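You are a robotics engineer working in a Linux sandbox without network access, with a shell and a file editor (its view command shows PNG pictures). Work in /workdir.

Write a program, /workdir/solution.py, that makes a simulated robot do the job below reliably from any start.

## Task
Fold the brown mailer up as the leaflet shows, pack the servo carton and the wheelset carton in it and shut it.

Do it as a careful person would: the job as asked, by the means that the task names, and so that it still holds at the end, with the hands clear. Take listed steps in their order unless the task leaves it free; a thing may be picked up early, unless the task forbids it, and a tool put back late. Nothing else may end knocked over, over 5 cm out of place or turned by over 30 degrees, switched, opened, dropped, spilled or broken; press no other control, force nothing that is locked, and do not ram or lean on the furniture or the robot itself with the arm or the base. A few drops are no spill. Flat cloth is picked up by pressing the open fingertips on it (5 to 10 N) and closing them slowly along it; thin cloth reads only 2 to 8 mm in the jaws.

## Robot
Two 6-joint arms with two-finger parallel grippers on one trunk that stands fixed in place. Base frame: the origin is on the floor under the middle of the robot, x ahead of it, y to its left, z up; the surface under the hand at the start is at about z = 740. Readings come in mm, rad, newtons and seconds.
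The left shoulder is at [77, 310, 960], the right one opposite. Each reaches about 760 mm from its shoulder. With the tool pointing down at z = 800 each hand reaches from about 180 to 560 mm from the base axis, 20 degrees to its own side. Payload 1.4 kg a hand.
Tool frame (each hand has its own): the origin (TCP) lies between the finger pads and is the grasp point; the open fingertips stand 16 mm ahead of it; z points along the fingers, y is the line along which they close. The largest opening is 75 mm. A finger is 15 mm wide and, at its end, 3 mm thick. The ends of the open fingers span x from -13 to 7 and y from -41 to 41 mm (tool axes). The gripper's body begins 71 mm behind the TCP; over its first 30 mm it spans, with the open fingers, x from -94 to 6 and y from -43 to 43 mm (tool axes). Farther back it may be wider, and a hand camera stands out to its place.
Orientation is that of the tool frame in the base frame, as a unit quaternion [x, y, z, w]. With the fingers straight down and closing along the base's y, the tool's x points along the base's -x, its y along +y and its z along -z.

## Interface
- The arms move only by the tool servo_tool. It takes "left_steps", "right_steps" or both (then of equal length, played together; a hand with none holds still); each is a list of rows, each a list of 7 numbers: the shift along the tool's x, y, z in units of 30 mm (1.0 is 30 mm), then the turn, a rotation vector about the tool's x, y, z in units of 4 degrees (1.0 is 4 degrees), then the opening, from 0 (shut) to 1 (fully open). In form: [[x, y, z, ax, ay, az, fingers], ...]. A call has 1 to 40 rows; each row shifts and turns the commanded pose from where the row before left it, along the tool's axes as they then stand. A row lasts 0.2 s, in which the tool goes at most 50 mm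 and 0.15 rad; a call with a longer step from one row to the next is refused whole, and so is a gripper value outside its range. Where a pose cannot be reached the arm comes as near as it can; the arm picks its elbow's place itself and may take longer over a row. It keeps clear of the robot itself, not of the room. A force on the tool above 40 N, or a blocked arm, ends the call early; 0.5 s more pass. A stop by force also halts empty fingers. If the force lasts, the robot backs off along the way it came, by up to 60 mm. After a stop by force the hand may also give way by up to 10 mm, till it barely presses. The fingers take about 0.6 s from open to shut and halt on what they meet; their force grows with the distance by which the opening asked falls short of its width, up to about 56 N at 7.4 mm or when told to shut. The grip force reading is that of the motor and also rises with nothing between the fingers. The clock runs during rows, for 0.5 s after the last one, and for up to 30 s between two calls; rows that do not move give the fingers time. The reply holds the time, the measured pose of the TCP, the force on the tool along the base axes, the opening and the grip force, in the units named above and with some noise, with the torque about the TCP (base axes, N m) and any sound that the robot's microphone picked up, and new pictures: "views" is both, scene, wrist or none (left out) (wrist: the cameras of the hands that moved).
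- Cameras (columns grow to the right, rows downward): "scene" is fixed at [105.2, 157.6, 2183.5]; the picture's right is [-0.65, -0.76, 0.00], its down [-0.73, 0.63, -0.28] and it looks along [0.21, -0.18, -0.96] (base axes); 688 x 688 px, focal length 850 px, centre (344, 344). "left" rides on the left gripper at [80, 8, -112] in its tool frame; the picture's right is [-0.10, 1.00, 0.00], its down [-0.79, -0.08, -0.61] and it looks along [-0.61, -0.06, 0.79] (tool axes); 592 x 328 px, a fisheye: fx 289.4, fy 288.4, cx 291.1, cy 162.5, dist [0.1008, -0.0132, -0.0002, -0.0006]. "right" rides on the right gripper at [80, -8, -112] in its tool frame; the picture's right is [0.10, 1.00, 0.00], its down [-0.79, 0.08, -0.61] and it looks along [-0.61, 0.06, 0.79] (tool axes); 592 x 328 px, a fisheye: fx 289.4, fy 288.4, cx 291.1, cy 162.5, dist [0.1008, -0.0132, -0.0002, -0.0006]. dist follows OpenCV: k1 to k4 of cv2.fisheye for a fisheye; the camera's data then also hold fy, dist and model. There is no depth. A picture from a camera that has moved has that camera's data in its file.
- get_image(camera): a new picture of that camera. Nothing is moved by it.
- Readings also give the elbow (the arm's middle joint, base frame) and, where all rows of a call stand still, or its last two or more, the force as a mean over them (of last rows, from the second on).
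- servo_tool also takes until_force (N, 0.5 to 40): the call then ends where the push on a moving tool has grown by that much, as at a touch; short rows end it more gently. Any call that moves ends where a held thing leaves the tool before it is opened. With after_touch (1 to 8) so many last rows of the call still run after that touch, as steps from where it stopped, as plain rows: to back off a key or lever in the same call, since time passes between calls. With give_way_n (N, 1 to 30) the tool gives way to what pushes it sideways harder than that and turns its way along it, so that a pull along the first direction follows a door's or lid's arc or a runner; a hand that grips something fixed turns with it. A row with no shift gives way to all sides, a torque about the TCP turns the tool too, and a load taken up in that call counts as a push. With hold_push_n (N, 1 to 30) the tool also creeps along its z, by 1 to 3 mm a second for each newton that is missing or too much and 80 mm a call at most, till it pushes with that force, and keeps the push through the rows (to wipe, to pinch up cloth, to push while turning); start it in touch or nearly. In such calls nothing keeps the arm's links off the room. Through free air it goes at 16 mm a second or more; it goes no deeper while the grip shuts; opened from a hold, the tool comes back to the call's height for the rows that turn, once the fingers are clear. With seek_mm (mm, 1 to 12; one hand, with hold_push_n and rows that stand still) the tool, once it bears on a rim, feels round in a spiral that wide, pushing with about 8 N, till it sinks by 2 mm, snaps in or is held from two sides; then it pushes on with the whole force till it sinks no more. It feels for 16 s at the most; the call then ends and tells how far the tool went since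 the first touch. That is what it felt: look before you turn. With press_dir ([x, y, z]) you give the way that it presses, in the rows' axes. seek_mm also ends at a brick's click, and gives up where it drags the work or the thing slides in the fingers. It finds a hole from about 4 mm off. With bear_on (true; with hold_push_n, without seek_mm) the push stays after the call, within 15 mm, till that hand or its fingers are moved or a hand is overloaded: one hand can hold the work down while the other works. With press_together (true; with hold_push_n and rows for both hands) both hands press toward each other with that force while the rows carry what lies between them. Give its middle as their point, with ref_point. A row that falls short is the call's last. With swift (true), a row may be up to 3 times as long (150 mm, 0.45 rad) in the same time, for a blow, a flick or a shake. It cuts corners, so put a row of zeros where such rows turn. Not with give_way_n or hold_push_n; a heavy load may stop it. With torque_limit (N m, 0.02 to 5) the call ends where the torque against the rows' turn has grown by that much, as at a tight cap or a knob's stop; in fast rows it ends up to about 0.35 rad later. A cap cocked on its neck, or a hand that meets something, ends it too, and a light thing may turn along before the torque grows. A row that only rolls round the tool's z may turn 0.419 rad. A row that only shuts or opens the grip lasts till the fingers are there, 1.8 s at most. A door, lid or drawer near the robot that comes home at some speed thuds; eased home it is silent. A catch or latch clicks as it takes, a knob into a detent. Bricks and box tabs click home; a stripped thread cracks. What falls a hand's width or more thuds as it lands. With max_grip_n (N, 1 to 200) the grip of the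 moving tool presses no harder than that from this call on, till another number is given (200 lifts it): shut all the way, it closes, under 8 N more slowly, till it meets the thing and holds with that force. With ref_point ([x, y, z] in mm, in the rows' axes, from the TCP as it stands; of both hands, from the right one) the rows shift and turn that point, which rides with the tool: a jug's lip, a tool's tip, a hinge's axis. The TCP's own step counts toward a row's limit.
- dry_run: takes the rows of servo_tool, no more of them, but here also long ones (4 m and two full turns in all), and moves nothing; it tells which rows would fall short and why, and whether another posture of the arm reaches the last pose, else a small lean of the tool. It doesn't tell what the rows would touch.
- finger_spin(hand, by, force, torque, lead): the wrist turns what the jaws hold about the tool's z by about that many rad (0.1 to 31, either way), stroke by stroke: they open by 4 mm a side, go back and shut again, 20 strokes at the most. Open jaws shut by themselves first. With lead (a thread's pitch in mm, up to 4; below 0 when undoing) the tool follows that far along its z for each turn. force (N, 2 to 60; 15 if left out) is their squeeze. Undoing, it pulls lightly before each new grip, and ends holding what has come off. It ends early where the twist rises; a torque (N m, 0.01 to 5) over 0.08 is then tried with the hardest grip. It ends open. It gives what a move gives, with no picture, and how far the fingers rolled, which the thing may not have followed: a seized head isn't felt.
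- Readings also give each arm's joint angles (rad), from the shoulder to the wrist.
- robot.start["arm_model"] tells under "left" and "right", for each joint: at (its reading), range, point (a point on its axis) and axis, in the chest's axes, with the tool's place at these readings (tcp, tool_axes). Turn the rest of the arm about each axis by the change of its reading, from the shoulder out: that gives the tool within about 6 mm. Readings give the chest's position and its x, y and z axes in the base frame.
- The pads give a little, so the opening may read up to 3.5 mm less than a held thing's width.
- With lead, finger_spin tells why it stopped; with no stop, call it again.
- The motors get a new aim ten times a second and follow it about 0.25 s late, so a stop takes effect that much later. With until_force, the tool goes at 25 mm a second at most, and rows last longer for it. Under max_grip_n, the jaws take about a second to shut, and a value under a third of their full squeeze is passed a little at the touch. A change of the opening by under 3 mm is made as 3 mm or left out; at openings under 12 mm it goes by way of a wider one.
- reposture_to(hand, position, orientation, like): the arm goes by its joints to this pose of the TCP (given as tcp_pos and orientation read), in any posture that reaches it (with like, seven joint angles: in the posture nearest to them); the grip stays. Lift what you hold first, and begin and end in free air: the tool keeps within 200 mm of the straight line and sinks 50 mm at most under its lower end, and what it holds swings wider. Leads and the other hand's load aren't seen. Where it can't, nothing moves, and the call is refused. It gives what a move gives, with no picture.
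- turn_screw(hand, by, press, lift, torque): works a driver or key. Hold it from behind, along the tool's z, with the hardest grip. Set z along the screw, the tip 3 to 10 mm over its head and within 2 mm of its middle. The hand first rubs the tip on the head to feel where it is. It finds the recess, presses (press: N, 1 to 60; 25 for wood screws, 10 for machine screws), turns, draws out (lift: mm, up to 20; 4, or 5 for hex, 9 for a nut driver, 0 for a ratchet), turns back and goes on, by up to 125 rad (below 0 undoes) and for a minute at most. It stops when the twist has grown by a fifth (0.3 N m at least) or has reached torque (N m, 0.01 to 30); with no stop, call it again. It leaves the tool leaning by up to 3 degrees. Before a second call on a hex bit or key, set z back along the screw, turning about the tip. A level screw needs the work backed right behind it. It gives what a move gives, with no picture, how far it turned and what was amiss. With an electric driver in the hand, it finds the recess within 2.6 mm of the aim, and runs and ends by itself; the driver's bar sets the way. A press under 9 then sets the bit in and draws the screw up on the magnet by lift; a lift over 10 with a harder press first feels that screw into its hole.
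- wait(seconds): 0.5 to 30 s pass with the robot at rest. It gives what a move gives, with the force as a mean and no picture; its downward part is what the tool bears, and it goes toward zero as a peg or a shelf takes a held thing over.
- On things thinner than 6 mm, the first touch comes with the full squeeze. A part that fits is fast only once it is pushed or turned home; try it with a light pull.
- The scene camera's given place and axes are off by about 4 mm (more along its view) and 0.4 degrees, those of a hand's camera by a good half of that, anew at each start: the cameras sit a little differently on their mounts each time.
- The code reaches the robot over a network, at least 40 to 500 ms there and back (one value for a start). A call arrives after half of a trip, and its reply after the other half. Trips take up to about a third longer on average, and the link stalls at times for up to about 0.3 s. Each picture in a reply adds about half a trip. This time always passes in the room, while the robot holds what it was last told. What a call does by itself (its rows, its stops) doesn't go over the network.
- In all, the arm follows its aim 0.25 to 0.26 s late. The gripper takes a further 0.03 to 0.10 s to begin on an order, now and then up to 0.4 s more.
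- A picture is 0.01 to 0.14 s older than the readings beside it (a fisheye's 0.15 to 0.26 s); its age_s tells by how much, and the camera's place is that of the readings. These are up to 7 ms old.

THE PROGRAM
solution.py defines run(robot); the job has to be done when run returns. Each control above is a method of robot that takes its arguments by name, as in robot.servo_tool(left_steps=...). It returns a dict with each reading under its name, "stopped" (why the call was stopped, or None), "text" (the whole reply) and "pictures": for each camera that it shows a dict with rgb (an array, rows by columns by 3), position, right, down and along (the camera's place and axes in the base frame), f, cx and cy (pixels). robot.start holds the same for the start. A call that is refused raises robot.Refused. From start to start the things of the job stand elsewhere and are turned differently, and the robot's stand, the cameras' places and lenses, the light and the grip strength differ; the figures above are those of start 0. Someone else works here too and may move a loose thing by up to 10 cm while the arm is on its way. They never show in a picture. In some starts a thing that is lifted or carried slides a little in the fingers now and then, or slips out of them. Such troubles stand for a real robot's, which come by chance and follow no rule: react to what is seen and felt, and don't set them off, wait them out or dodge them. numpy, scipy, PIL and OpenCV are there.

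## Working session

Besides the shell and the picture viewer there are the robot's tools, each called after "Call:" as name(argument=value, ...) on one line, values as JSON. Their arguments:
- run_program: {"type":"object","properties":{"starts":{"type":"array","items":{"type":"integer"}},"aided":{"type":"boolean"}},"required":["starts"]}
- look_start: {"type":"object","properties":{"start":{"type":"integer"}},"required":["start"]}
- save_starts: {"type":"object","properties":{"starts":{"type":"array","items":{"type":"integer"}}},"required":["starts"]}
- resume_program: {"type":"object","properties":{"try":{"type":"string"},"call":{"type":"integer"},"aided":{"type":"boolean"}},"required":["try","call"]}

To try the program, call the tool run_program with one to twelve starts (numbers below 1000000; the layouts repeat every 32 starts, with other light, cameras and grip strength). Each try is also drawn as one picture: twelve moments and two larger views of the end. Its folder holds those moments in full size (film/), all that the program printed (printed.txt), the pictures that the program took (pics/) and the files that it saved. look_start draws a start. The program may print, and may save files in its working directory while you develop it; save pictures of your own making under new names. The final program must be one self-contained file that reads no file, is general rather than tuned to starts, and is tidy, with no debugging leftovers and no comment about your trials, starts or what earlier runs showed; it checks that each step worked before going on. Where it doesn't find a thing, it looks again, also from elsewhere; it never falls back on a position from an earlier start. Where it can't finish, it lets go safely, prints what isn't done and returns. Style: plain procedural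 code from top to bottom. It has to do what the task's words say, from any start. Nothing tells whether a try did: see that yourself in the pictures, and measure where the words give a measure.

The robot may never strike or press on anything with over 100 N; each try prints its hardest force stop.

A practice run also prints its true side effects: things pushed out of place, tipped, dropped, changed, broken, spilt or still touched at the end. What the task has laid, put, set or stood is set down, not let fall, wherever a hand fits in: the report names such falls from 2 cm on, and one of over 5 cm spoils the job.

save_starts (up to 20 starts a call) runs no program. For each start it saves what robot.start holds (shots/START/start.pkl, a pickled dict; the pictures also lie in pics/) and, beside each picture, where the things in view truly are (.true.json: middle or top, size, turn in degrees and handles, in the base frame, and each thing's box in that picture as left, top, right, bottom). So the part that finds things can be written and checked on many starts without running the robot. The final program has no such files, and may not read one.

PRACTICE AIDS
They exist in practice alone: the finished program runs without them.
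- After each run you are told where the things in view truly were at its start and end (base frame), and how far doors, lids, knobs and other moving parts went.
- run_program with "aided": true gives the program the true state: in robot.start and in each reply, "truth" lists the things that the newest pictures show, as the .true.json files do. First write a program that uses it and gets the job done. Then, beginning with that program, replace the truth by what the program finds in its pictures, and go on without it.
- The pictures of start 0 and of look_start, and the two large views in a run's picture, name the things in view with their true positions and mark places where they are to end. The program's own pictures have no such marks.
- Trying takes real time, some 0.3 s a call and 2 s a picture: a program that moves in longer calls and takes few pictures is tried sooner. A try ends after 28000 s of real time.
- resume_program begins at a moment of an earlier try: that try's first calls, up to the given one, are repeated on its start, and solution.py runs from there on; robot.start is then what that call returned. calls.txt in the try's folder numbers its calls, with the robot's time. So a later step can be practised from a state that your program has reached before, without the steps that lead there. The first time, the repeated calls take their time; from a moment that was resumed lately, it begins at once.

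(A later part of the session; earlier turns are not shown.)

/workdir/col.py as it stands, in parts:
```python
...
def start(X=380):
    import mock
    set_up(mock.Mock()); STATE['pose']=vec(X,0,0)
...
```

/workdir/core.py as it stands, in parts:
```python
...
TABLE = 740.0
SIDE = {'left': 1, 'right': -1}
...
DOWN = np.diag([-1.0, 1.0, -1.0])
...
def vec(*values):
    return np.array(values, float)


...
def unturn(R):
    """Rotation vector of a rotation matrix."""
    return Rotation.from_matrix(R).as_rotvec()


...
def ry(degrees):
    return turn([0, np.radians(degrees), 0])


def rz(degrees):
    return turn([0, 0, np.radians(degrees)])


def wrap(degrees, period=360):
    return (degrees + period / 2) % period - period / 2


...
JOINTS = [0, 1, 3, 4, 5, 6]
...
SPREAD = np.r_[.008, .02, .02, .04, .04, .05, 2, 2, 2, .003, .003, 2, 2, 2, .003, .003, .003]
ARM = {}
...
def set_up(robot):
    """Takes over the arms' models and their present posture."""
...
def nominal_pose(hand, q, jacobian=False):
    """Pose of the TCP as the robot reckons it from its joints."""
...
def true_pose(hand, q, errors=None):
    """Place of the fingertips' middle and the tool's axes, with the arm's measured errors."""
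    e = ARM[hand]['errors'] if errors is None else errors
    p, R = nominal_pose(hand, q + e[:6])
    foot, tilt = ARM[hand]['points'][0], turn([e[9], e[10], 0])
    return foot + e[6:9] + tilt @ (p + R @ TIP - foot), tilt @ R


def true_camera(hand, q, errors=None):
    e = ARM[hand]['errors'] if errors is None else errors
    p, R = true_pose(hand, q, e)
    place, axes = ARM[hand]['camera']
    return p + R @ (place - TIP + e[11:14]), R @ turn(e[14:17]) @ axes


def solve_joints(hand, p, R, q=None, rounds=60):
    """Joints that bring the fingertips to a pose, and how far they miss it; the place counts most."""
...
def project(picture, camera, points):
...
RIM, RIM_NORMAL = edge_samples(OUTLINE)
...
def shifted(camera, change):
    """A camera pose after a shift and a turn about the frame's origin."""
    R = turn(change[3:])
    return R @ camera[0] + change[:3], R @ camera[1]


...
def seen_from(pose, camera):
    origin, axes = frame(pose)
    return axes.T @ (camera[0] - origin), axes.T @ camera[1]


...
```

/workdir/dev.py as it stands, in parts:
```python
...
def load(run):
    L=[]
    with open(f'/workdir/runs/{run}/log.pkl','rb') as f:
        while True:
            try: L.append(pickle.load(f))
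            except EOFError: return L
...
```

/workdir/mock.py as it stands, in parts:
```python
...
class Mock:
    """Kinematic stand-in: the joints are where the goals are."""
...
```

```bash
cd /workdir && cat dev.py mock.py off.py setrun.sh nn.sh sub.py sheet.py; ls
```

```text
import pickle, os, json, time, copy, cv2, numpy as np
np.set_printoptions(precision=1,suppress=True,linewidth=220)
_f=None
def say(*a):
    global _f
    if _f is None: _f=open('notes.txt','w')
    print(*[round(float(x),1) if isinstance(x,(float,np.floating)) else x for x in a],file=_f,flush=True)
def pack(r):
    r=dict(r)
    if r.get('pictures'): r['pictures']={k:{**p,'rgb':cv2.imencode('.png',p['rgb'])[1]} for k,p in r['pictures'].items()}
    return r
def unpack(r):
    r=dict(r)
    if r.get('pictures'): r['pictures']={k:{**p,'rgb':cv2.imdecode(p['rgb'],1)} for k,p in r['pictures'].items()}
    return r
def load(run):
    L=[]
    with open(f'/workdir/runs/{run}/log.pkl','rb') as f:
        while True:
            try: L.append(pickle.load(f))
            except EOFError: return L
class Rec:
    """Logs every reply; on a resumed try, serves the first replies from the earlier try's log."""
    def __init__(s,robot,run=None,call=0):
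        s.r=robot; s.Refused=getattr(robot,'Refused',Exception); s.n=0; s.truth={}; s.watch=False; s.seen={}
        s.cache=load(run)[:call+1] if run and (robot is None or robot.start['t']>0) else []
        s.f=open('log.pkl','wb')
        s.start=unpack(s.cache[0][2]) if s.cache else robot.start
        s.note('start',{},s.start)
    def note(s,name,kw,r):
        pickle.dump((name,kw,pack(r)),s.f); s.f.flush()
        s.last=r
        if r.get('pictures'): s.fresh=set()
        for x in r.get('truth') or []:
            s.truth[x['name'].replace('brown mailer ','')]=x
            if r.get('pictures'): s.fresh.add(x['name'].replace('brown mailer ',''))
    def __getattr__(s,name):
        def call(**kw):
            s.n+=1
            if s.watch and name=='servo_tool' and any(not any(v[-1][:6]) for k,v in kw.items() if 'steps' in k): kw['views']=s.watch if isinstance(s.watch,str) else 'scene'
            if s.n<len(s.cache):
                if s.cache[s.n][0]!=name: say('!! cache mismatch',s.n,name)
                elif any(np.shape(kw[k])!=np.shape(s.cache[s.n][1].get(k)) or np.abs(np.array(kw[k])-s.cache[s.n][1][k]).max()>.02 for k in kw if 'steps' in k): say('!! cache differs',s.n)
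                r=unpack(s.cache[s.n][2])
            else: r=getattr(s.r,name)(**kw)
            s.note(name,kw,r)
            if s.watch and r.get('pictures'):
                f=s.folds(); ch={n:f[n] for n in f if abs(f[n]-s.seen.get(n,f[n]))>1.0}
                s.seen={**f,**s.seen,**ch}
                if ch: say(s.n,'~',' '.join(f"{''.join(w[0] for w in n.split()).upper()}={v:.0f}" for n,v in ch.items()))
            if r.get('stopped'): say('!! stopped',s.n,r['stopped'][:110])
            known=[l for l in r.get('text','').split('\n') if l and not l.startswith(('t:','left_','right_','chest','left joints','right joints','truth','stops so far','taken')) and 'stopped in row' not in l]
            if known and known!=['taken']: say('   >>',s.n,known)
            return r
        return call
    def angles(s):
        ab=lambda n:''.join(w[0] for w in n.split()).upper() if ' ' in n else n
        return ' '.join(f"{ab(n)}={x['now']:.1f}" for n,x in sorted(s.truth.items()) if 'now' in x and n in s.fresh and abs(x['now'])>1.5)
    def pose(s):
        m=s.truth['brown mailer']; return np.array([*m['centre'][:2],(m['yaw']+270)%360-180])
    def folds(s):
        return {n:x['now'] for n,x in s.truth.items() if 'now' in x}
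def force(hand):
    """Tip force (mailer frame) from the joints' deflection, less friction; the wrist counts most."""
    import core
    arm=core.ARM[hand]; q=np.array(core.STATE['reply'][hand+'_joint angles'])[core.JOINTS]
    p,R,axes,points=core.nominal_pose(hand,q,True); J=np.cross(axes,p+R@core.TIP-points)/1000
    tau=(arm['aim']-q-arm['sense']*core.FRICTION)*core.STIFFNESS; w=1/(core.FRICTION*core.STIFFNESS)
    F=np.linalg.lstsq(J*w[:,None],tau*w,rcond=None)[0]
    return core.frame(core.STATE['pose'])[1].T@F*np.array([1,core.SIDE[hand],1])
import pickle,numpy as np,core,dev
from core import *
class Mock:
    """Kinematic stand-in: the joints are where the goals are."""
    class Refused(Exception): pass
    def __init__(s,start=10,pose=(385,0,0)):
        s.start=pickle.load(open(f'/workdir/shots/{start}/start.pkl','rb')); s.n=0; s.p=np.array(pose,float); s.t=0; s.truth={}
    def reply(s):
        r=dict(s.start); s.n+=1; r['stopped']=None; r['text']='heard: click, click'; r['t']=s.t
        for h in SIDE:
            q=np.zeros(7); q[JOINTS]=ARM[h]['goal']; r[h+'_joint angles']=q; r[h+'_width']=max(75*ARM[h]['grip'],{30:3,45:3,10:10,8:10,35:10}.get(getattr(s,'g',0),0)); r[h+'_grip_force']=30
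        return r
    def servo_tool(s,**k): s.g=k.get('max_grip_n',0); s.t+=.2*max(len(v) for n,v in k.items() if 'steps' in n)+.8; return s.reply()
    def wait(s,**k): s.t+=k['seconds']; return s.reply()
    def get_image(s,**k): return {'pictures':s.reply()['pictures']}
    def angles(s): return ''
    def pose(s): return STATE.get('pose',s.p)
import os,sys,mock,core,dev,selfc,numpy as np
os.makedirs('/tmp/off',exist_ok=True); os.chdir('/tmp/off')
import plan,traceback
where=lambda:'>'.join(f'{f.name}:{f.lineno}' for f in traceback.extract_stack() if f.filename.endswith(('steps.py','solution.py')) and f.name not in ('run','job'))
FAR={}; goals={}; seq={}; orig=core.rows_for
def rows_for(hand,path):
    out=[]; seq[hand]=[]; goals[hand]=[e[:2] for e in path]
    for e in path: out+=orig(hand,[e]); seq[hand].append((core.ARM[hand]['aim'],e[1]))
    return out
core.rows_for=rows_for
servo=mock.Mock.servo_tool
def servo_tool(s,**k):
    if seq:
        n=max(map(len,seq.values())); get=lambda h,i:seq[h][i] if h in seq else (core.ARM[h]['aim'],core.ARM[h]['grip'])
        g=min((*selfc.gap(*get('left',i),*get('right',i)),i) for i in range(n))
        if g[0]<15: dev.say(s.n+1,'GAP',where(),g[0],g[1],f'row {g[2]}/{n}')
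        for h in seq:
            B=np.array([selfc.balls(h,*a) for a in seq[h]]); x=(B[...,0]-selfc.RAD)[(np.abs(B[...,1])<170)&(B[...,2]<1000)]
            if len(x) and x.min()<165: dev.say(s.n+1,'BODY',h,x.min())
        for h in seq:
            for i,(q,g) in enumerate(goals[h]):
                p,R=core.true_pose(h,q); P=plan.shape(h,round(g,1))@R.T+p; P=P[P[:,2]<core.TABLE+150]
                if len(P) and P[:,0].max()>555:
                    b=P[P[:,0].argmax()]; k_=where().split('>')[-2:]; k_=h[0]+' '+'>'.join(k_)
                    if b[0]>FAR.get(k_,[0])[0]: FAR[k_]=b-[0,0,core.TABLE]
        m_=core.STATE.pop('miss',0)
        if m_>2.5 and len(sys.argv)>3: dev.say(s.n+1,'REACH',where().split('>',1)[-1],'+'.join(h[0] for h in seq),round(m_),*[np.degrees(max((g[0] for g in goals[h]),key=lambda q:(np.maximum(core.ARM[h]['limits'][:,0]+[0,0,.52,0,0,0]-q,q-core.ARM[h]['limits'][:,1])).max())).round().astype(int) for h in seq])
        hits={}; o,A=core.frame(core.STATE.get('pose',s.p)); placed=core.fold_up(core.STATE.get('folds',{}))
        Rs=np.array([placed[n][0] for n in plan.NAMES]); ts=np.array([placed[n][1] for n in plan.NAMES])
        for h in seq:
            for i,(q,g) in enumerate(goals[h]):
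                p,R=core.true_pose(h,q); L=plan.shape(h,round(g,1)); B=selfc.balls(h,q,g); kk=selfc.FR>0
                P=(np.vstack([L@R.T+p,B[kk]])-o)@A; rad=np.r_[np.zeros(len(L)),selfc.RAD[kk]+6]; back=np.r_[-L[:,2],np.full(kk.sum(),300)]
                X=np.einsum('pnj,pjk->pnk',P[None]-ts[:,None],Rs); ij=np.clip(X[...,:2]+350.5,0,699).astype(int)
                D=np.hypot(plan.MAPS[np.arange(len(Rs))[:,None],ij[...,0],ij[...,1]],np.maximum(np.abs(X[...,2]-1.5)-1.5,0))-rad
                D=np.vstack([D,P[:,2]-rad])
                for part,m,lim in (('fin',(back>30)&(back<86),int(os.environ.get('FL',2))),('body',(back>=86)&(back<300),int(os.environ.get('BL',7))),('arm',back==300,12)):
                    for j in np.nonzero(D[:,m].min(1)<lim)[0]:
                        key=f'{h[0]}.{part}:{(plan.AB+["T"])[j]}'; hits[key]=min(hits.get(key,(99,0)),(round(D[j,m].min()),i))
        if hits: dev.say(s.n+1,'HIT',where(),' '.join(f'{a}{b[0]}@{b[1]}/{n}' for a,b in hits.items()))
        seq.clear()
    return servo(s,**k)
mock.Mock.servo_tool=servo_tool
import steps,solution
if len(sys.argv)>3: steps.WORK=core.vec(*map(float,sys.argv[3].split(',')))
a=sys.argv[1].split(',') if len(sys.argv)>1 else [385]
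m=mock.Mock(10,[float(x) for x in a]+[0]*(3-len(a)))
steps.survey=lambda:core.STATE.update(pose=m.p)
steps.look=lambda *a,**k:True
steps.shows_inside=lambda n,c:c!="scene"
def take(name,lean,found=None):
    h='left' if name[0]=='s' else 'right'; size=steps.CARTONS[name]; pose=found[0] if found else core.vec(480,300*core.SIDE[h],40)
    core.play({h:core.swing(h,*steps.over_carton(h,pose,lean,85),1)}); core.move(h,(*steps.over_carton(h,pose,lean,8),size[1]/75)); return h,size
steps.take=take
drag=steps.drag
steps.drag=lambda t:(drag(t),core.STATE.update(pose=m.p))
solution.run(m)
print(''.join(l for l in open('notes.txt') if any(w in l for w in ('MISS','GAP','BODY','HIT','STOP','REACH')) or sys.argv[2:3]==['all'])); print('t',m.t)

for k,v in FAR.items(): print('FAR',k,v.round())
#!/bin/bash
# setrun.sh [run call [function to stop at]] : writes the dev wrapper
if [ -n "$1" ]; then A="robot,'$1',$2"; else A="robot"; fi
cat > /workdir/solution.py <<G
import sys; sys.path.insert(0,'/workdir')
import steps
from dev import Rec
class End(Exception): pass
def end(*a,**k): raise End()
def run(robot):
    if '$3': setattr(steps,'$3',end)
    try: steps.run(Rec($A) if hasattr(robot,'dry_run') else robot)
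    except End: pass
G
#!/bin/bash
# nn.sh run from to [exclude-pattern]
awk -v f=$2 -v t=$3 '{n=($1=="!!"||$1==">>")?($1=="!!"?$3:$2):$1; if(n+0>0) last=n+0; if(last>=f && last<=t) print}' runs/$1/notes.txt | sed 's/  */ /g; s/\[ /[/g; s/ \]/]/g' | grep -v "${4:-zzzz}" | cut -c1-${5:-170}
def sub(fn,a,b,n=1):
    s=open(fn).read(); assert s.count(a)>=1,(fn,a); assert n==0 or s.count(a)==n,(fn,a,s.count(a)); open(fn,'w').write(s.replace(a,b))
def fn(file,name,new):
    """replace a top-level function"""
    import re
    s=open(file).read(); m=re.search(r'^def %s\(.*?(?=^\S)'%name,s+'\nX',re.S|re.M); assert m,name
    open(file,'w').write(s[:m.start()]+(new.strip('\n')+'\n\n\n' if new.strip() else '')+s[m.end():])
import sys,dev,cv2,numpy as np,core
# usage: sheet.py run first last [cams] [cols]
run=sys.argv[1];a=int(sys.argv[2]);b=int(sys.argv[3]);cams=sys.argv[4] if len(sys.argv)>4 else 'slr';cols=int(sys.argv[5]) if len(sys.argv)>5 else 4
pick=[int(x) for x in sys.argv[6].split(',')] if len(sys.argv)>6 else None
L=dev.load(run);T=[]
W=1600//cols;H=W*3//4 if 's' in cams else W*328//592
for n,(name,kw,r) in enumerate(L):
    if not a<=n<=b or (pick and n not in pick): continue
    for k,p in dev.unpack(r).get('pictures',{}).items():
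        if k[0] not in cams: continue
        im=p['rgb'][...,::-1].copy()
        if k=='scene':
            c=core.project(p,core.camera_of(p),np.array([400,0,780.]));c2=core.project(p,core.camera_of(p),np.array([500,0,780.]))
            s=W/np.linalg.norm(c2-c)/5.6; ang=np.degrees(np.arctan2(*(c2-c)[::-1]))+90
            M=cv2.getRotationMatrix2D(tuple(c),ang,s);M[:,2]+=np.array([W/2,H*.58])-c
            im=cv2.warpAffine(im,M,(W,H),flags=cv2.INTER_CUBIC)
        else:
            im=cv2.resize(im,(W,W*328//592),interpolation=cv2.INTER_AREA if W<592 else cv2.INTER_CUBIC); im=np.vstack([im,np.zeros((H-len(im),W,3),'u1')])
        im=np.uint8(255*(im/255.)**.8)
        cv2.putText(im,f'{n}{k[0]}',(3,18),0,.6,(0,0,255),2);T.append(im)
T+=[T[0]*0]*(-len(T)%cols)
cv2.imwrite('v/a.png',np.vstack([np.hstack(T[i:i+cols]) for i in range(0,len(T),cols)]))
__pycache__
an.py
cal0.pkl
cal0.py
cal1.py
caps.npy
col.py
core.py
core040.py
core049.py
core052.py
core056.py
core057.py
core_v1.py
dev.py
dist.py
e1.py
ed.py
ed2.py
ed3.py
ed4.py
ed5.py
ed6.py
exp.py
fing.py
fitc.py
fits.py
fr.py
geo0.py
ik1.py
k2.py
kin.py
mock.py
nn.sh
nt.sh
off.py
pics
plan.py
replay.py
runs
selfc.py
setrun.sh
sheet.py
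shots
sight.py
sight042.py
sight057.py
sight_v1.py
sol028.py
sol030.py
sol032.py
sol033.py
sol034.py
solution.py
spheres.npy
start0
steps.py
steps028.py
steps036.py
steps037.py
steps040.py
steps041.py
steps042.py
steps047.py
steps049.py
steps052.py
steps056.py
steps057.py
steps_v1.py
stiff.py
sub.py
t.py
t1.py
t2.py
t3.py
tab.py
tab2.py
tc.py
tc2.py
tone.py
top.py
top2.py
tops.py
tt.py
v
vis0.py
vl.py
vm.py
```

```bash
cd /workdir && cat > sv.py <<'E'
import pickle,json,glob,numpy as np,core,mock,selfc
from core import *
np.set_printoptions(precision=0,suppress=True,linewidth=200)
P=[]
for s in range(32):
    t=json.load(open(glob.glob(f'shots/{s}/**/*scene.true.json',recursive=True)[0]))
    t=t if isinstance(t,list) else t.get('things',t)
    m=[x for x in t if x['name']=='brown mailer'][0]; P.append([*m['centre'][:2],wrap(m['yaw']+90)])
P=np.array(P); print(P.T)
np.save('poses.npy',P)
m=mock.Mock(10); core.set_up(m)
for pose in P[[0,13,5,20]]:
  print(pose)
  for hand,s in SIDE.items():
    for yaw, head, tilt, distance in ((-40, 0, 0, 260), (-130, -40, 25, 230), (-20, -130, 35, 220), (60, -40, 30, 230), (-70, 30, 35, 240)):
        R = rz(head * s) @ ry(-tilt) @ rz((yaw - head) * s) @ DOWN
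        p = vec(min(pose[0] + 20, 430), pose[1] + 20 * s, TABLE + distance - 130) + R @ vec(-30, 0, 0)
        q,miss=solve_joints(hand,p,R)
        cam=seen_from(pose,true_camera(hand,q)); pic=m.start['pictures'][hand]
        uv=project(pic,cam,RIM); n=((uv>8)&(uv<[584,320])).all(1).sum()
        print(hand[0],np.degrees(q),round(miss),n,len(RIM),cam[0])
E
python3 sv.py; cat selfc.py | head -40
```

```text
[[ 372.  382.  355.  495.  435.  356.  398.  481.  328.  364.  396.  433.  447.  443.  409.  466.  442.  456.  473.  381.  487.  475.  431.  453.  423.  462.  351.  379.  416.  346.  427.  401.]
 [ -31.  -14.   48.   23.   85.   49. -159.  -68.   41.  -66.  -86.  -39. -134.  -55.  -73.  -48.  102.  -42.  -92.  -13.  -42. -112. -123.  -95.  -75. -204.  -41.   42.   42.   86.  -74.   11.]
 [ -31.  -27.  -36.  -41.  -34.   39.    4.  -46.  -19.  -43.   26.   76.   19. -151.   23.  -12.   24.   17.   74.   48.  -31.  109.  -23.   34.   38.  -31.   21.  -37.  -27.   31.  -24.   30.]]
[372. -31. -31.]
l [43. 61. 32. 86. 90.  4.] 26 272 376 [-67.  45. 262.]
l [ 55.  27. 106.  23.  96. -77.] 0 209 376 [-33.  83. 219.]
l [26. 73. 32. 86. 49.  6.] 27 247 376 [-53. 114. 203.]
l [ 32.  21. 119.  10.  86.  93.] 0 192 376 [-63. -12. 212.]
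l [ 58.  63.  44.  72. 125. -12.] 0 242 376 [-64.  -3. 224.]
r [37. 55. 45. 80. 90. -3.] 0 216 376 [ 19. -57. 258.]
r [ 49.  18. 120.  18.  94. -82.] 0 158 376 [ 59. -67. 219.]
r [23. 70. 36. 85. 57. -0.] 0 188 376 [ 73. -75. 200.]
r [ 23.  16. 126.   9.  82.  85.] 0 198 376 [-41. -51. 211.]
r [ 54.  46.  75.  54. 125. -17.] 0 191 376 [-31. -55. 224.]
[ 443.  -55. -151.]
l [43. 60. 32. 86. 94. 11.] 69 234 376 [  57. -132.  266.]
l [ 52.  35.  93.  27.  95. -79.] 0 247 376 [-27. -86. 219.]
l [29. 72. 32. 68. 55. 16.] 14 176 376 [ -16. -114.  185.]
l [ 32.  29. 106.  14.  86.  93.] 0 147 376 [ 70. -65. 212.]
l [ 56.  69.  32.  70. 125. -19.] 6 177 376 [ 60. -83. 217.]
r [33. 62. 32. 86. 90. -8.] 4 179 376 [ 72.  30. 258.]
r [ 41.  19. 117.  18.  91. -89.] 0 185 376 [ 57.  69. 219.]
r [18. 72. 32. 86. 55. -3.] 10 142 376 [ 77.  84. 196.]
r [ 17.  21. 119.  12.  79.  80.] 0 158 376 [ 93. -26. 211.]
r [ 48.  46.  75.  51. 124. -24.] 0 171 376 [ 93. -15. 224.]
[356.  49.  39.]
l [37. 47. 60. 73. 90. -3.] 0 205 376 [ 26.  52. 258.]
l [ 49.  13. 126.  16.  94. -82.] 0 160 376 [ 67.  59. 219.]
l [22. 62. 53. 78. 57. -2.] 0 194 376 [ 83.  63. 201.]
l [ 21.  12. 131.   8.  81.  83.] 0 201 376 [-32.  55. 212.]
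l [ 54.  41.  84.  51. 125. -17.] 0 183 376 [-24.  59. 224.]
r [45. 61. 32. 86. 91.  8.] 26 272 376 [-75. -36. 262.]
r [ 58.  28. 104.  24.  98. -74.] 0 213 376 [-43. -79. 219.]
r [32. 72. 32. 79. 55. 12.] 3 232 376 [-52. -92. 197.]
r [ 36.  21. 120.   9.  88.  97.] 0 187 376 [-61.  21. 211.]
r [ 61.  68.  35.  78. 125.  -9.] 0 232 376 [-63.  10. 224.]
[487. -42. -31.]
l [41. 61. 32. 86. 91.  3.] 61 354 376 [-170.    8.  266.]
l [ 51.  33.  97.  26.  95. -80.] 0 180 376 [-99.  44. 219.]
l [28. 71. 32. 70. 55. 14.] 13 254 376 [-126.   49.  187.]
l [ 31.  28. 108.  14.  85.  92.] 0 209 376 [-129.  -51.  212.]
l [ 55.  69.  32.  72. 125. -18.] 3 278 376 [-135.  -37.  220.]
r [34. 62. 32. 86. 90. -7.] 10 272 376 [ -50. -107.  259.]
r [ 43.  21. 115.  19.  91. -87.] 0 142 376 [  -7. -107.  219.]
r [19. 72. 32. 86. 53. -3.] 16 171 376 [  -3. -138.  196.]
r [ 19.  22. 118.  12.  80.  82.] 0 268 376 [-107.  -90.  211.]
r [ 49.  49.  70.  53. 124. -23.] 0 213 376 [-97. -95. 224.]
"""Capsule model of the robot's own arm-to-arm check (offline design aid)."""
import numpy as np, core, os
from core import *
def frames(hand,q):
    p,R,a,P=nominal_pose(hand,q,True); s=SIDE[hand]; M=np.diag([1,s,1.])
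    def fr(x,z): y=np.cross(z,x); return np.c_[x,y,z]@M
    f=P[3]-P[2]; f-=a[3]*(f@a[3]); f/=np.linalg.norm(f)
    c5=P[4]+a[4]*((P[5]-P[4])@a[4])
    return np.array([np.c_[R@M,p],np.c_[fr(-a[4],-a[5]),c5],np.c_[fr(-a[4],np.cross(a[3],-a[4])*-1),P[3]],np.c_[fr(np.cross(a[3],f),f),P[3]]])
Z=np.load('/workdir/spheres.npy'); FR=Z[:,0].astype(int); RAD=Z[:,5]
def balls(hand,q,g):
    F=frames(hand,q)[FR]; loc=Z[:,2:5].copy(); loc[:,1]+=Z[:,1]*37.5*g
    return np.einsum('cij,cj->ci',F[...,:3],loc)+F[...,3]
def gap(ql,gl,qr,gr):
    G=np.linalg.norm(balls('left',ql,gl)[:,None]-balls('right',qr,gr),axis=-1)-RAD[:,None]-RAD
    i,j=np.unravel_index(G.argmin(),G.shape); nm=lambda k:'tip' if Z[k,1] else ['tool','l5','l4','fore'][FR[k]]
    return G.min(),nm(i)+'/'+nm(j)
```

```bash
cd /workdir && cat > sv2.py <<'E'
import pickle,numpy as np,core,mock,selfc,dev,sys
from core import *
np.set_printoptions(precision=1,suppress=True,linewidth=200)
P=np.load('poses.npy')
m=mock.Mock(10); core.set_up(m)
# working postures from a real run
L=dev.load('057_start19')
W={h:[] for h in SIDE}
for n,(name,kw,r) in enumerate(L[40:]):
    for h in SIDE:
        if h+'_steps' in kw:
            q=np.array(r[h+'_joint angles'])[JOINTS]; p,_=nominal_pose(h,q)
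            if p[2]<TABLE+190 and abs(p[1])<260: W[h].append(q)
n=len(SPREAD)
JW={h:np.array([np.stack([(true_pose(h,q,d)[0]-true_pose(h,q,0*d)[0])*1e3 for d in np.diag(SPREAD/1e3)],1) for q in W[h][::6]]) for h in SIDE}
def info(hand,q,pose):
    pic=m.start['pictures'][hand]; cam=seen_from(pose,true_camera(hand,q,np.zeros(n)))
    uv=project(pic,cam,RIM); ok=((uv>12)&(uv<[580,316])).all(1)&~((uv[:,1]>200)&(np.abs(uv[:,0]-291)<130))
    ok&=np.linalg.norm(RIM-cam[0],axis=1)<480
    along=project(pic,cam,RIM+np.cross([0,0,1],RIM_NORMAL))-uv; normal=along[:,::-1]*[1,-1]/(np.linalg.norm(along,axis=1)[:,None]+1e-9)
    J=np.stack([((project(pic,shifted(cam,d),RIM)-uv)*normal).sum(1)/d.sum() for d in np.diag([.1]*3+[1e-3]*3)],1)[ok]
    sp=np.linalg.inv(J.T@J+1e-6*np.eye(6))+np.diag([.5]*3+[.002]*3)**2; root=np.linalg.cholesky(np.linalg.inv(sp)).T
    def f(e,ps):
        pl,ax=seen_from(ps,true_camera(hand,q,e)); R=ax@cam[1].T; return root@np.r_[pl-R@cam[0],unturn(R)]
    A=np.stack([f(d,pose)*1e3 for d in np.diag(SPREAD/1e3)]+[f(np.zeros(n),pose+d)*1e3 for d in np.diag([.1,.1,.03])],1)
    return A,ok.sum()
def evaluate(gen,poses,show=False):
    out=[]
    for pose in poses:
        H=np.eye(2*n+3); H[-3:,-3:]+=np.diag([100/8,100/8,30/.4])**2; cnt=[];Q=[]
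        for k,hand in enumerate(SIDE):
            for q in gen(hand,pose):
                A,c=info(hand,q,pose); cnt.append(c); Q.append(q); u=np.r_[k*n+np.arange(n),2*n+np.arange(3)]
                if c>110: H[np.ix_(u,u)]+=A.T@A
        C=np.linalg.inv(H); e=[]
        for k,h in enumerate(SIDE):
            J=np.zeros((len(JW[h]),3,2*n+3)); J[...,k*n:k*n+n]=JW[h]; J[:,0,2*n]=-100; J[:,1,2*n+1]=-100
            e.append(np.sqrt(np.einsum('wia,ab,wib->wi',J,C,J).mean(0)))
        out.append(np.r_[np.ravel(e),min(cnt),np.degrees(np.min(Q,0)),np.degrees(np.max(Q,0))])
        if show: print(pose,np.ravel(e),cnt)
    out=np.array(out); print('err',out[:,:6].mean(0),out[:,:6].max(0),'mincount',out[:,6].min(),'\n qmin',out[:,7:13].min(0),'qmax',out[:,13:].max(0))
def make(views,least):
    def gen(hand,pose):
        s=SIDE[hand]
        for yaw,head,tilt,distance in views:
            R=rz(head*s)@ry(-tilt)@rz((yaw-head)*s)@DOWN
            p=vec(min(pose[0]+20,430),pose[1]+20*s,TABLE+distance-130)+R@vec(-30,0,0)
            while solve_joints(hand,p,R)[0][2]<least: p[:2]+=.05*(ARM[hand]['points'][0]-p)[:2]
            yield solve_joints(hand,p,R)[0]
    return gen
if __name__=='__main__':
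    V=((-40, 0, 0, 260), (-130, -40, 25, 230), (-20, -130, 35, 220), (60, -40, 30, 230), (-70, 30, 35, 240))
    evaluate(make(V,0),P)
    evaluate(make(V,1.1),P,True)
E
python3 sv2.py
```

```text
err [0.8 0.6 0.9 0.7 0.6 0.9] [1.5 0.8 1.1 1.  0.9 1. ] mincount 63.0 
 qmin [  -7.7    5.2   32.1    6.1   41.6 -110.5] qmax [ 68.1  74.7 137.   85.7 138.1 106. ]
[372. -31. -31.] [0.7 0.6 0.8 0.8 0.6 1. ] [np.int64(200), np.int64(137), np.int64(170), np.int64(150), np.int64(165), np.int64(183), np.int64(146), np.int64(100), np.int64(129), np.int64(128)]
[382. -14. -27.] [0.7 0.6 0.8 0.7 0.5 0.8] [np.int64(179), np.int64(136), np.int64(163), np.int64(153), np.int64(161), np.int64(172), np.int64(153), np.int64(128), np.int64(133), np.int64(132)]
[355.  48. -36.] [0.6 0.6 0.8 0.8 0.6 0.9] [np.int64(189), np.int64(143), np.int64(136), np.int64(149), np.int64(128), np.int64(165), np.int64(145), np.int64(112), np.int64(124), np.int64(142)]
[495.  23. -41.] [0.6 0.6 0.8 0.7 0.6 0.8] [np.int64(215), np.int64(165), np.int64(160), np.int64(145), np.int64(164), np.int64(180), np.int64(134), np.int64(159), np.int64(169), np.int64(136)]
[435.  85. -34.] [0.6 0.5 0.8 1.  0.6 0.9] [np.int64(185), np.int64(136), np.int64(176), np.int64(152), np.int64(161), np.int64(183), np.int64(151), np.int64(161), np.int64(138), np.int64(156)]
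[356.  49.  39.] [0.7 0.6 1.  0.8 0.6 0.9] [np.int64(183), np.int64(145), np.int64(104), np.int64(127), np.int64(121), np.int64(192), np.int64(145), np.int64(161), np.int64(148), np.int64(177)]
[ 398. -159.    4.] [1.2 0.7 0.9 0.6 0.5 0.8] [np.int64(185), np.int64(170), np.int64(155), np.int64(182), np.int64(135), np.int64(199), np.int64(144), np.int64(142), np.int64(182), np.int64(166)]
[481. -68. -46.] [0.9 0.6 0.8 0.6 0.5 0.8] [np.int64(179), np.int64(159), np.int64(160), np.int64(144), np.int64(177), np.int64(176), np.int64(134), np.int64(121), np.int64(154), np.int64(134)]
[328.  41. -19.] [0.6 0.6 0.8 0.8 0.6 0.9] [np.int64(187), np.int64(127), np.int64(146), np.int64(174), np.int64(140), np.int64(164), np.int64(139), np.int64(141), np.int64(151), np.int64(150)]
[364. -66. -43.] [0.8 0.6 0.8 0.7 0.6 1. ] [np.int64(189), np.int64(149), np.int64(197), np.int64(148), np.int64(174), np.int64(174), np.int64(142), np.int64(91), np.int64(138), np.int64(118)]
[396. -86.  26.] [0.9 0.6 0.8 0.6 0.5 0.8] [np.int64(182), np.int64(155), np.int64(155), np.int64(139), np.int64(172), np.int64(192), np.int64(134), np.int64(148), np.int64(156), np.int64(154)]
[433. -39.  76.] [0.7 0.5 0.8 0.7 0.5 0.8] [np.int64(159), np.int64(144), np.int64(139), np.int64(184), np.int64(143), np.int64(183), np.int64(194), np.int64(155), np.int64(144), np.int64(165)]
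[ 447. -134.   19.] [1.1 0.7 0.9 0.6 0.5 0.8] [np.int64(179), np.int64(155), np.int64(165), np.int64(184), np.int64(129), np.int64(203), np.int64(152), np.int64(171), np.int64(165), np.int64(167)]
[ 443.  -55. -151.] [0.8 0.6 0.8 1.  0.9 1. ] [np.int64(194), np.int64(172), np.int64(181), np.int64(131), np.int64(112), np.int64(205), np.int64(120), np.int64(189), np.int64(110), np.int64(128)]
[409. -73.  23.] [0.9 0.6 0.8 0.6 0.5 0.8] [np.int64(175), np.int64(157), np.int64(162), np.int64(146), np.int64(177), np.int64(194), np.int64(135), np.int64(149), np.int64(171), np.int64(154)]
[466. -48. -12.] [0.8 0.6 0.8 0.6 0.5 0.8] [np.int64(216), np.int64(176), np.int64(185), np.int64(174), np.int64(119), np.int64(160), np.int64(152), np.int64(167), np.int64(177), np.int64(153)]
[442. 102.  24.] [0.6 0.5 0.7 1.  0.6 0.9] [np.int64(175), np.int64(153), np.int64(123), np.int64(178), np.int64(144), np.int64(188), np.int64(147), np.int64(177), np.int64(156), np.int64(163)]
[456. -42.  17.] [0.7 0.6 0.8 0.6 0.5 0.8] [np.int64(165), np.int64(156), np.int64(187), np.int64(181), np.int64(138), np.int64(183), np.int64(165), np.int64(187), np.int64(167), np.int64(178)]
[473. -92.  74.] [0.9 0.6 0.8 0.6 0.5 0.8] [np.int64(232), np.int64(149), np.int64(147), np.int64(179), np.int64(164), np.int64(178), np.int64(187), np.int64(161), np.int64(177), np.int64(159)]
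[381. -13.  48.] [0.8 0.6 1.  0.7 0.5 0.8] [np.int64(175), np.int64(131), np.int64(93), np.int64(150), np.int64(113), np.int64(199), np.int64(153), np.int64(175), np.int64(148), np.int64(123)]
[487. -42. -31.] [0.7 0.6 0.8 0.6 0.5 0.8] [np.int64(188), np.int64(168), np.int64(158), np.int64(148), np.int64(116), np.int64(173), np.int64(137), np.int64(148), np.int64(168), np.int64(132)]
[ 475. -112.  109.] [1.  0.7 0.9 0.5 0.5 0.7] [np.int64(197), np.int64(116), np.int64(214), np.int64(191), np.int64(190), np.int64(164), np.int64(185), np.int64(187), np.int64(157), np.int64(174)]
[ 431. -123.  -23.] [1.1 0.7 0.9 0.6 0.5 0.7] [np.int64(180), np.int64(138), np.int64(191), np.int64(156), np.int64(158), np.int64(203), np.int64(157), np.int64(118), np.int64(156), np.int64(149)]
[453. -95.  34.] [0.9 0.6 0.8 0.6 0.5 0.8] [np.int64(174), np.int64(143), np.int64(171), np.int64(156), np.int64(159), np.int64(210), np.int64(149), np.int64(174), np.int64(146), np.int64(174)]
[423. -75.  38.] [0.9 0.6 0.8 0.6 0.5 0.8] [np.int64(184), np.int64(146), np.int64(146), np.int64(135), np.int64(152), np.int64(198), np.int64(141), np.int64(178), np.int64(149), np.int64(153)]
[ 462. -204.  -31.] [1.7 0.9 1.1 0.8 0.6 1. ] [np.int64(132), np.int64(167), np.int64(107), np.int64(150), np.int64(117), np.int64(187), np.int64(148), np.int64(85), np.int64(163), np.int64(134)]
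[351. -41.  21.] [0.7 0.6 0.8 0.6 0.6 0.8] [np.int64(164), np.int64(149), np.int64(152), np.int64(152), np.int64(150), np.int64(194), np.int64(134), np.int64(148), np.int64(173), np.int64(152)]
[379.  42. -37.] [0.6 0.6 0.8 0.8 0.6 0.8] [np.int64(185), np.int64(143), np.int64(156), np.int64(148), np.int64(126), np.int64(166), np.int64(147), np.int64(127), np.int64(123), np.int64(142)]
[416.  42. -27.] [0.6 0.5 0.8 0.8 0.5 0.8] [np.int64(178), np.int64(132), np.int64(174), np.int64(154), np.int64(153), np.int64(168), np.int64(156), np.int64(152), np.int64(135), np.int64(151)]
[346.  86.  31.] [0.6 0.6 0.8 0.9 0.6 0.9] [np.int64(193), np.int64(144), np.int64(113), np.int64(132), np.int64(124), np.int64(202), np.int64(138), np.int64(167), np.int64(150), np.int64(167)]
[427. -74. -24.] [0.9 0.6 0.8 0.6 0.5 0.8] [np.int64(195), np.int64(136), np.int64(202), np.int64(156), np.int64(159), np.int64(182), np.int64(157), np.int64(131), np.int64(149), np.int64(142)]
[401.  11.  30.] [0.6 0.5 0.8 0.7 0.5 0.8] [np.int64(177), np.int64(146), np.int64(139), np.int64(134), np.int64(131), np.int64(201), np.int64(137), np.int64(170), np.int64(150), np.int64(166)]
err [0.8 0.6 0.8 0.7 0.6 0.8] [1.7 0.9 1.1 1.  0.9 1. ] mincount 85.0 
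 qmin [  -7.7    5.2   63.     6.1   55.1 -110.5] qmax [ 67.6  56.6 137.   81.8 125.  106. ]
```

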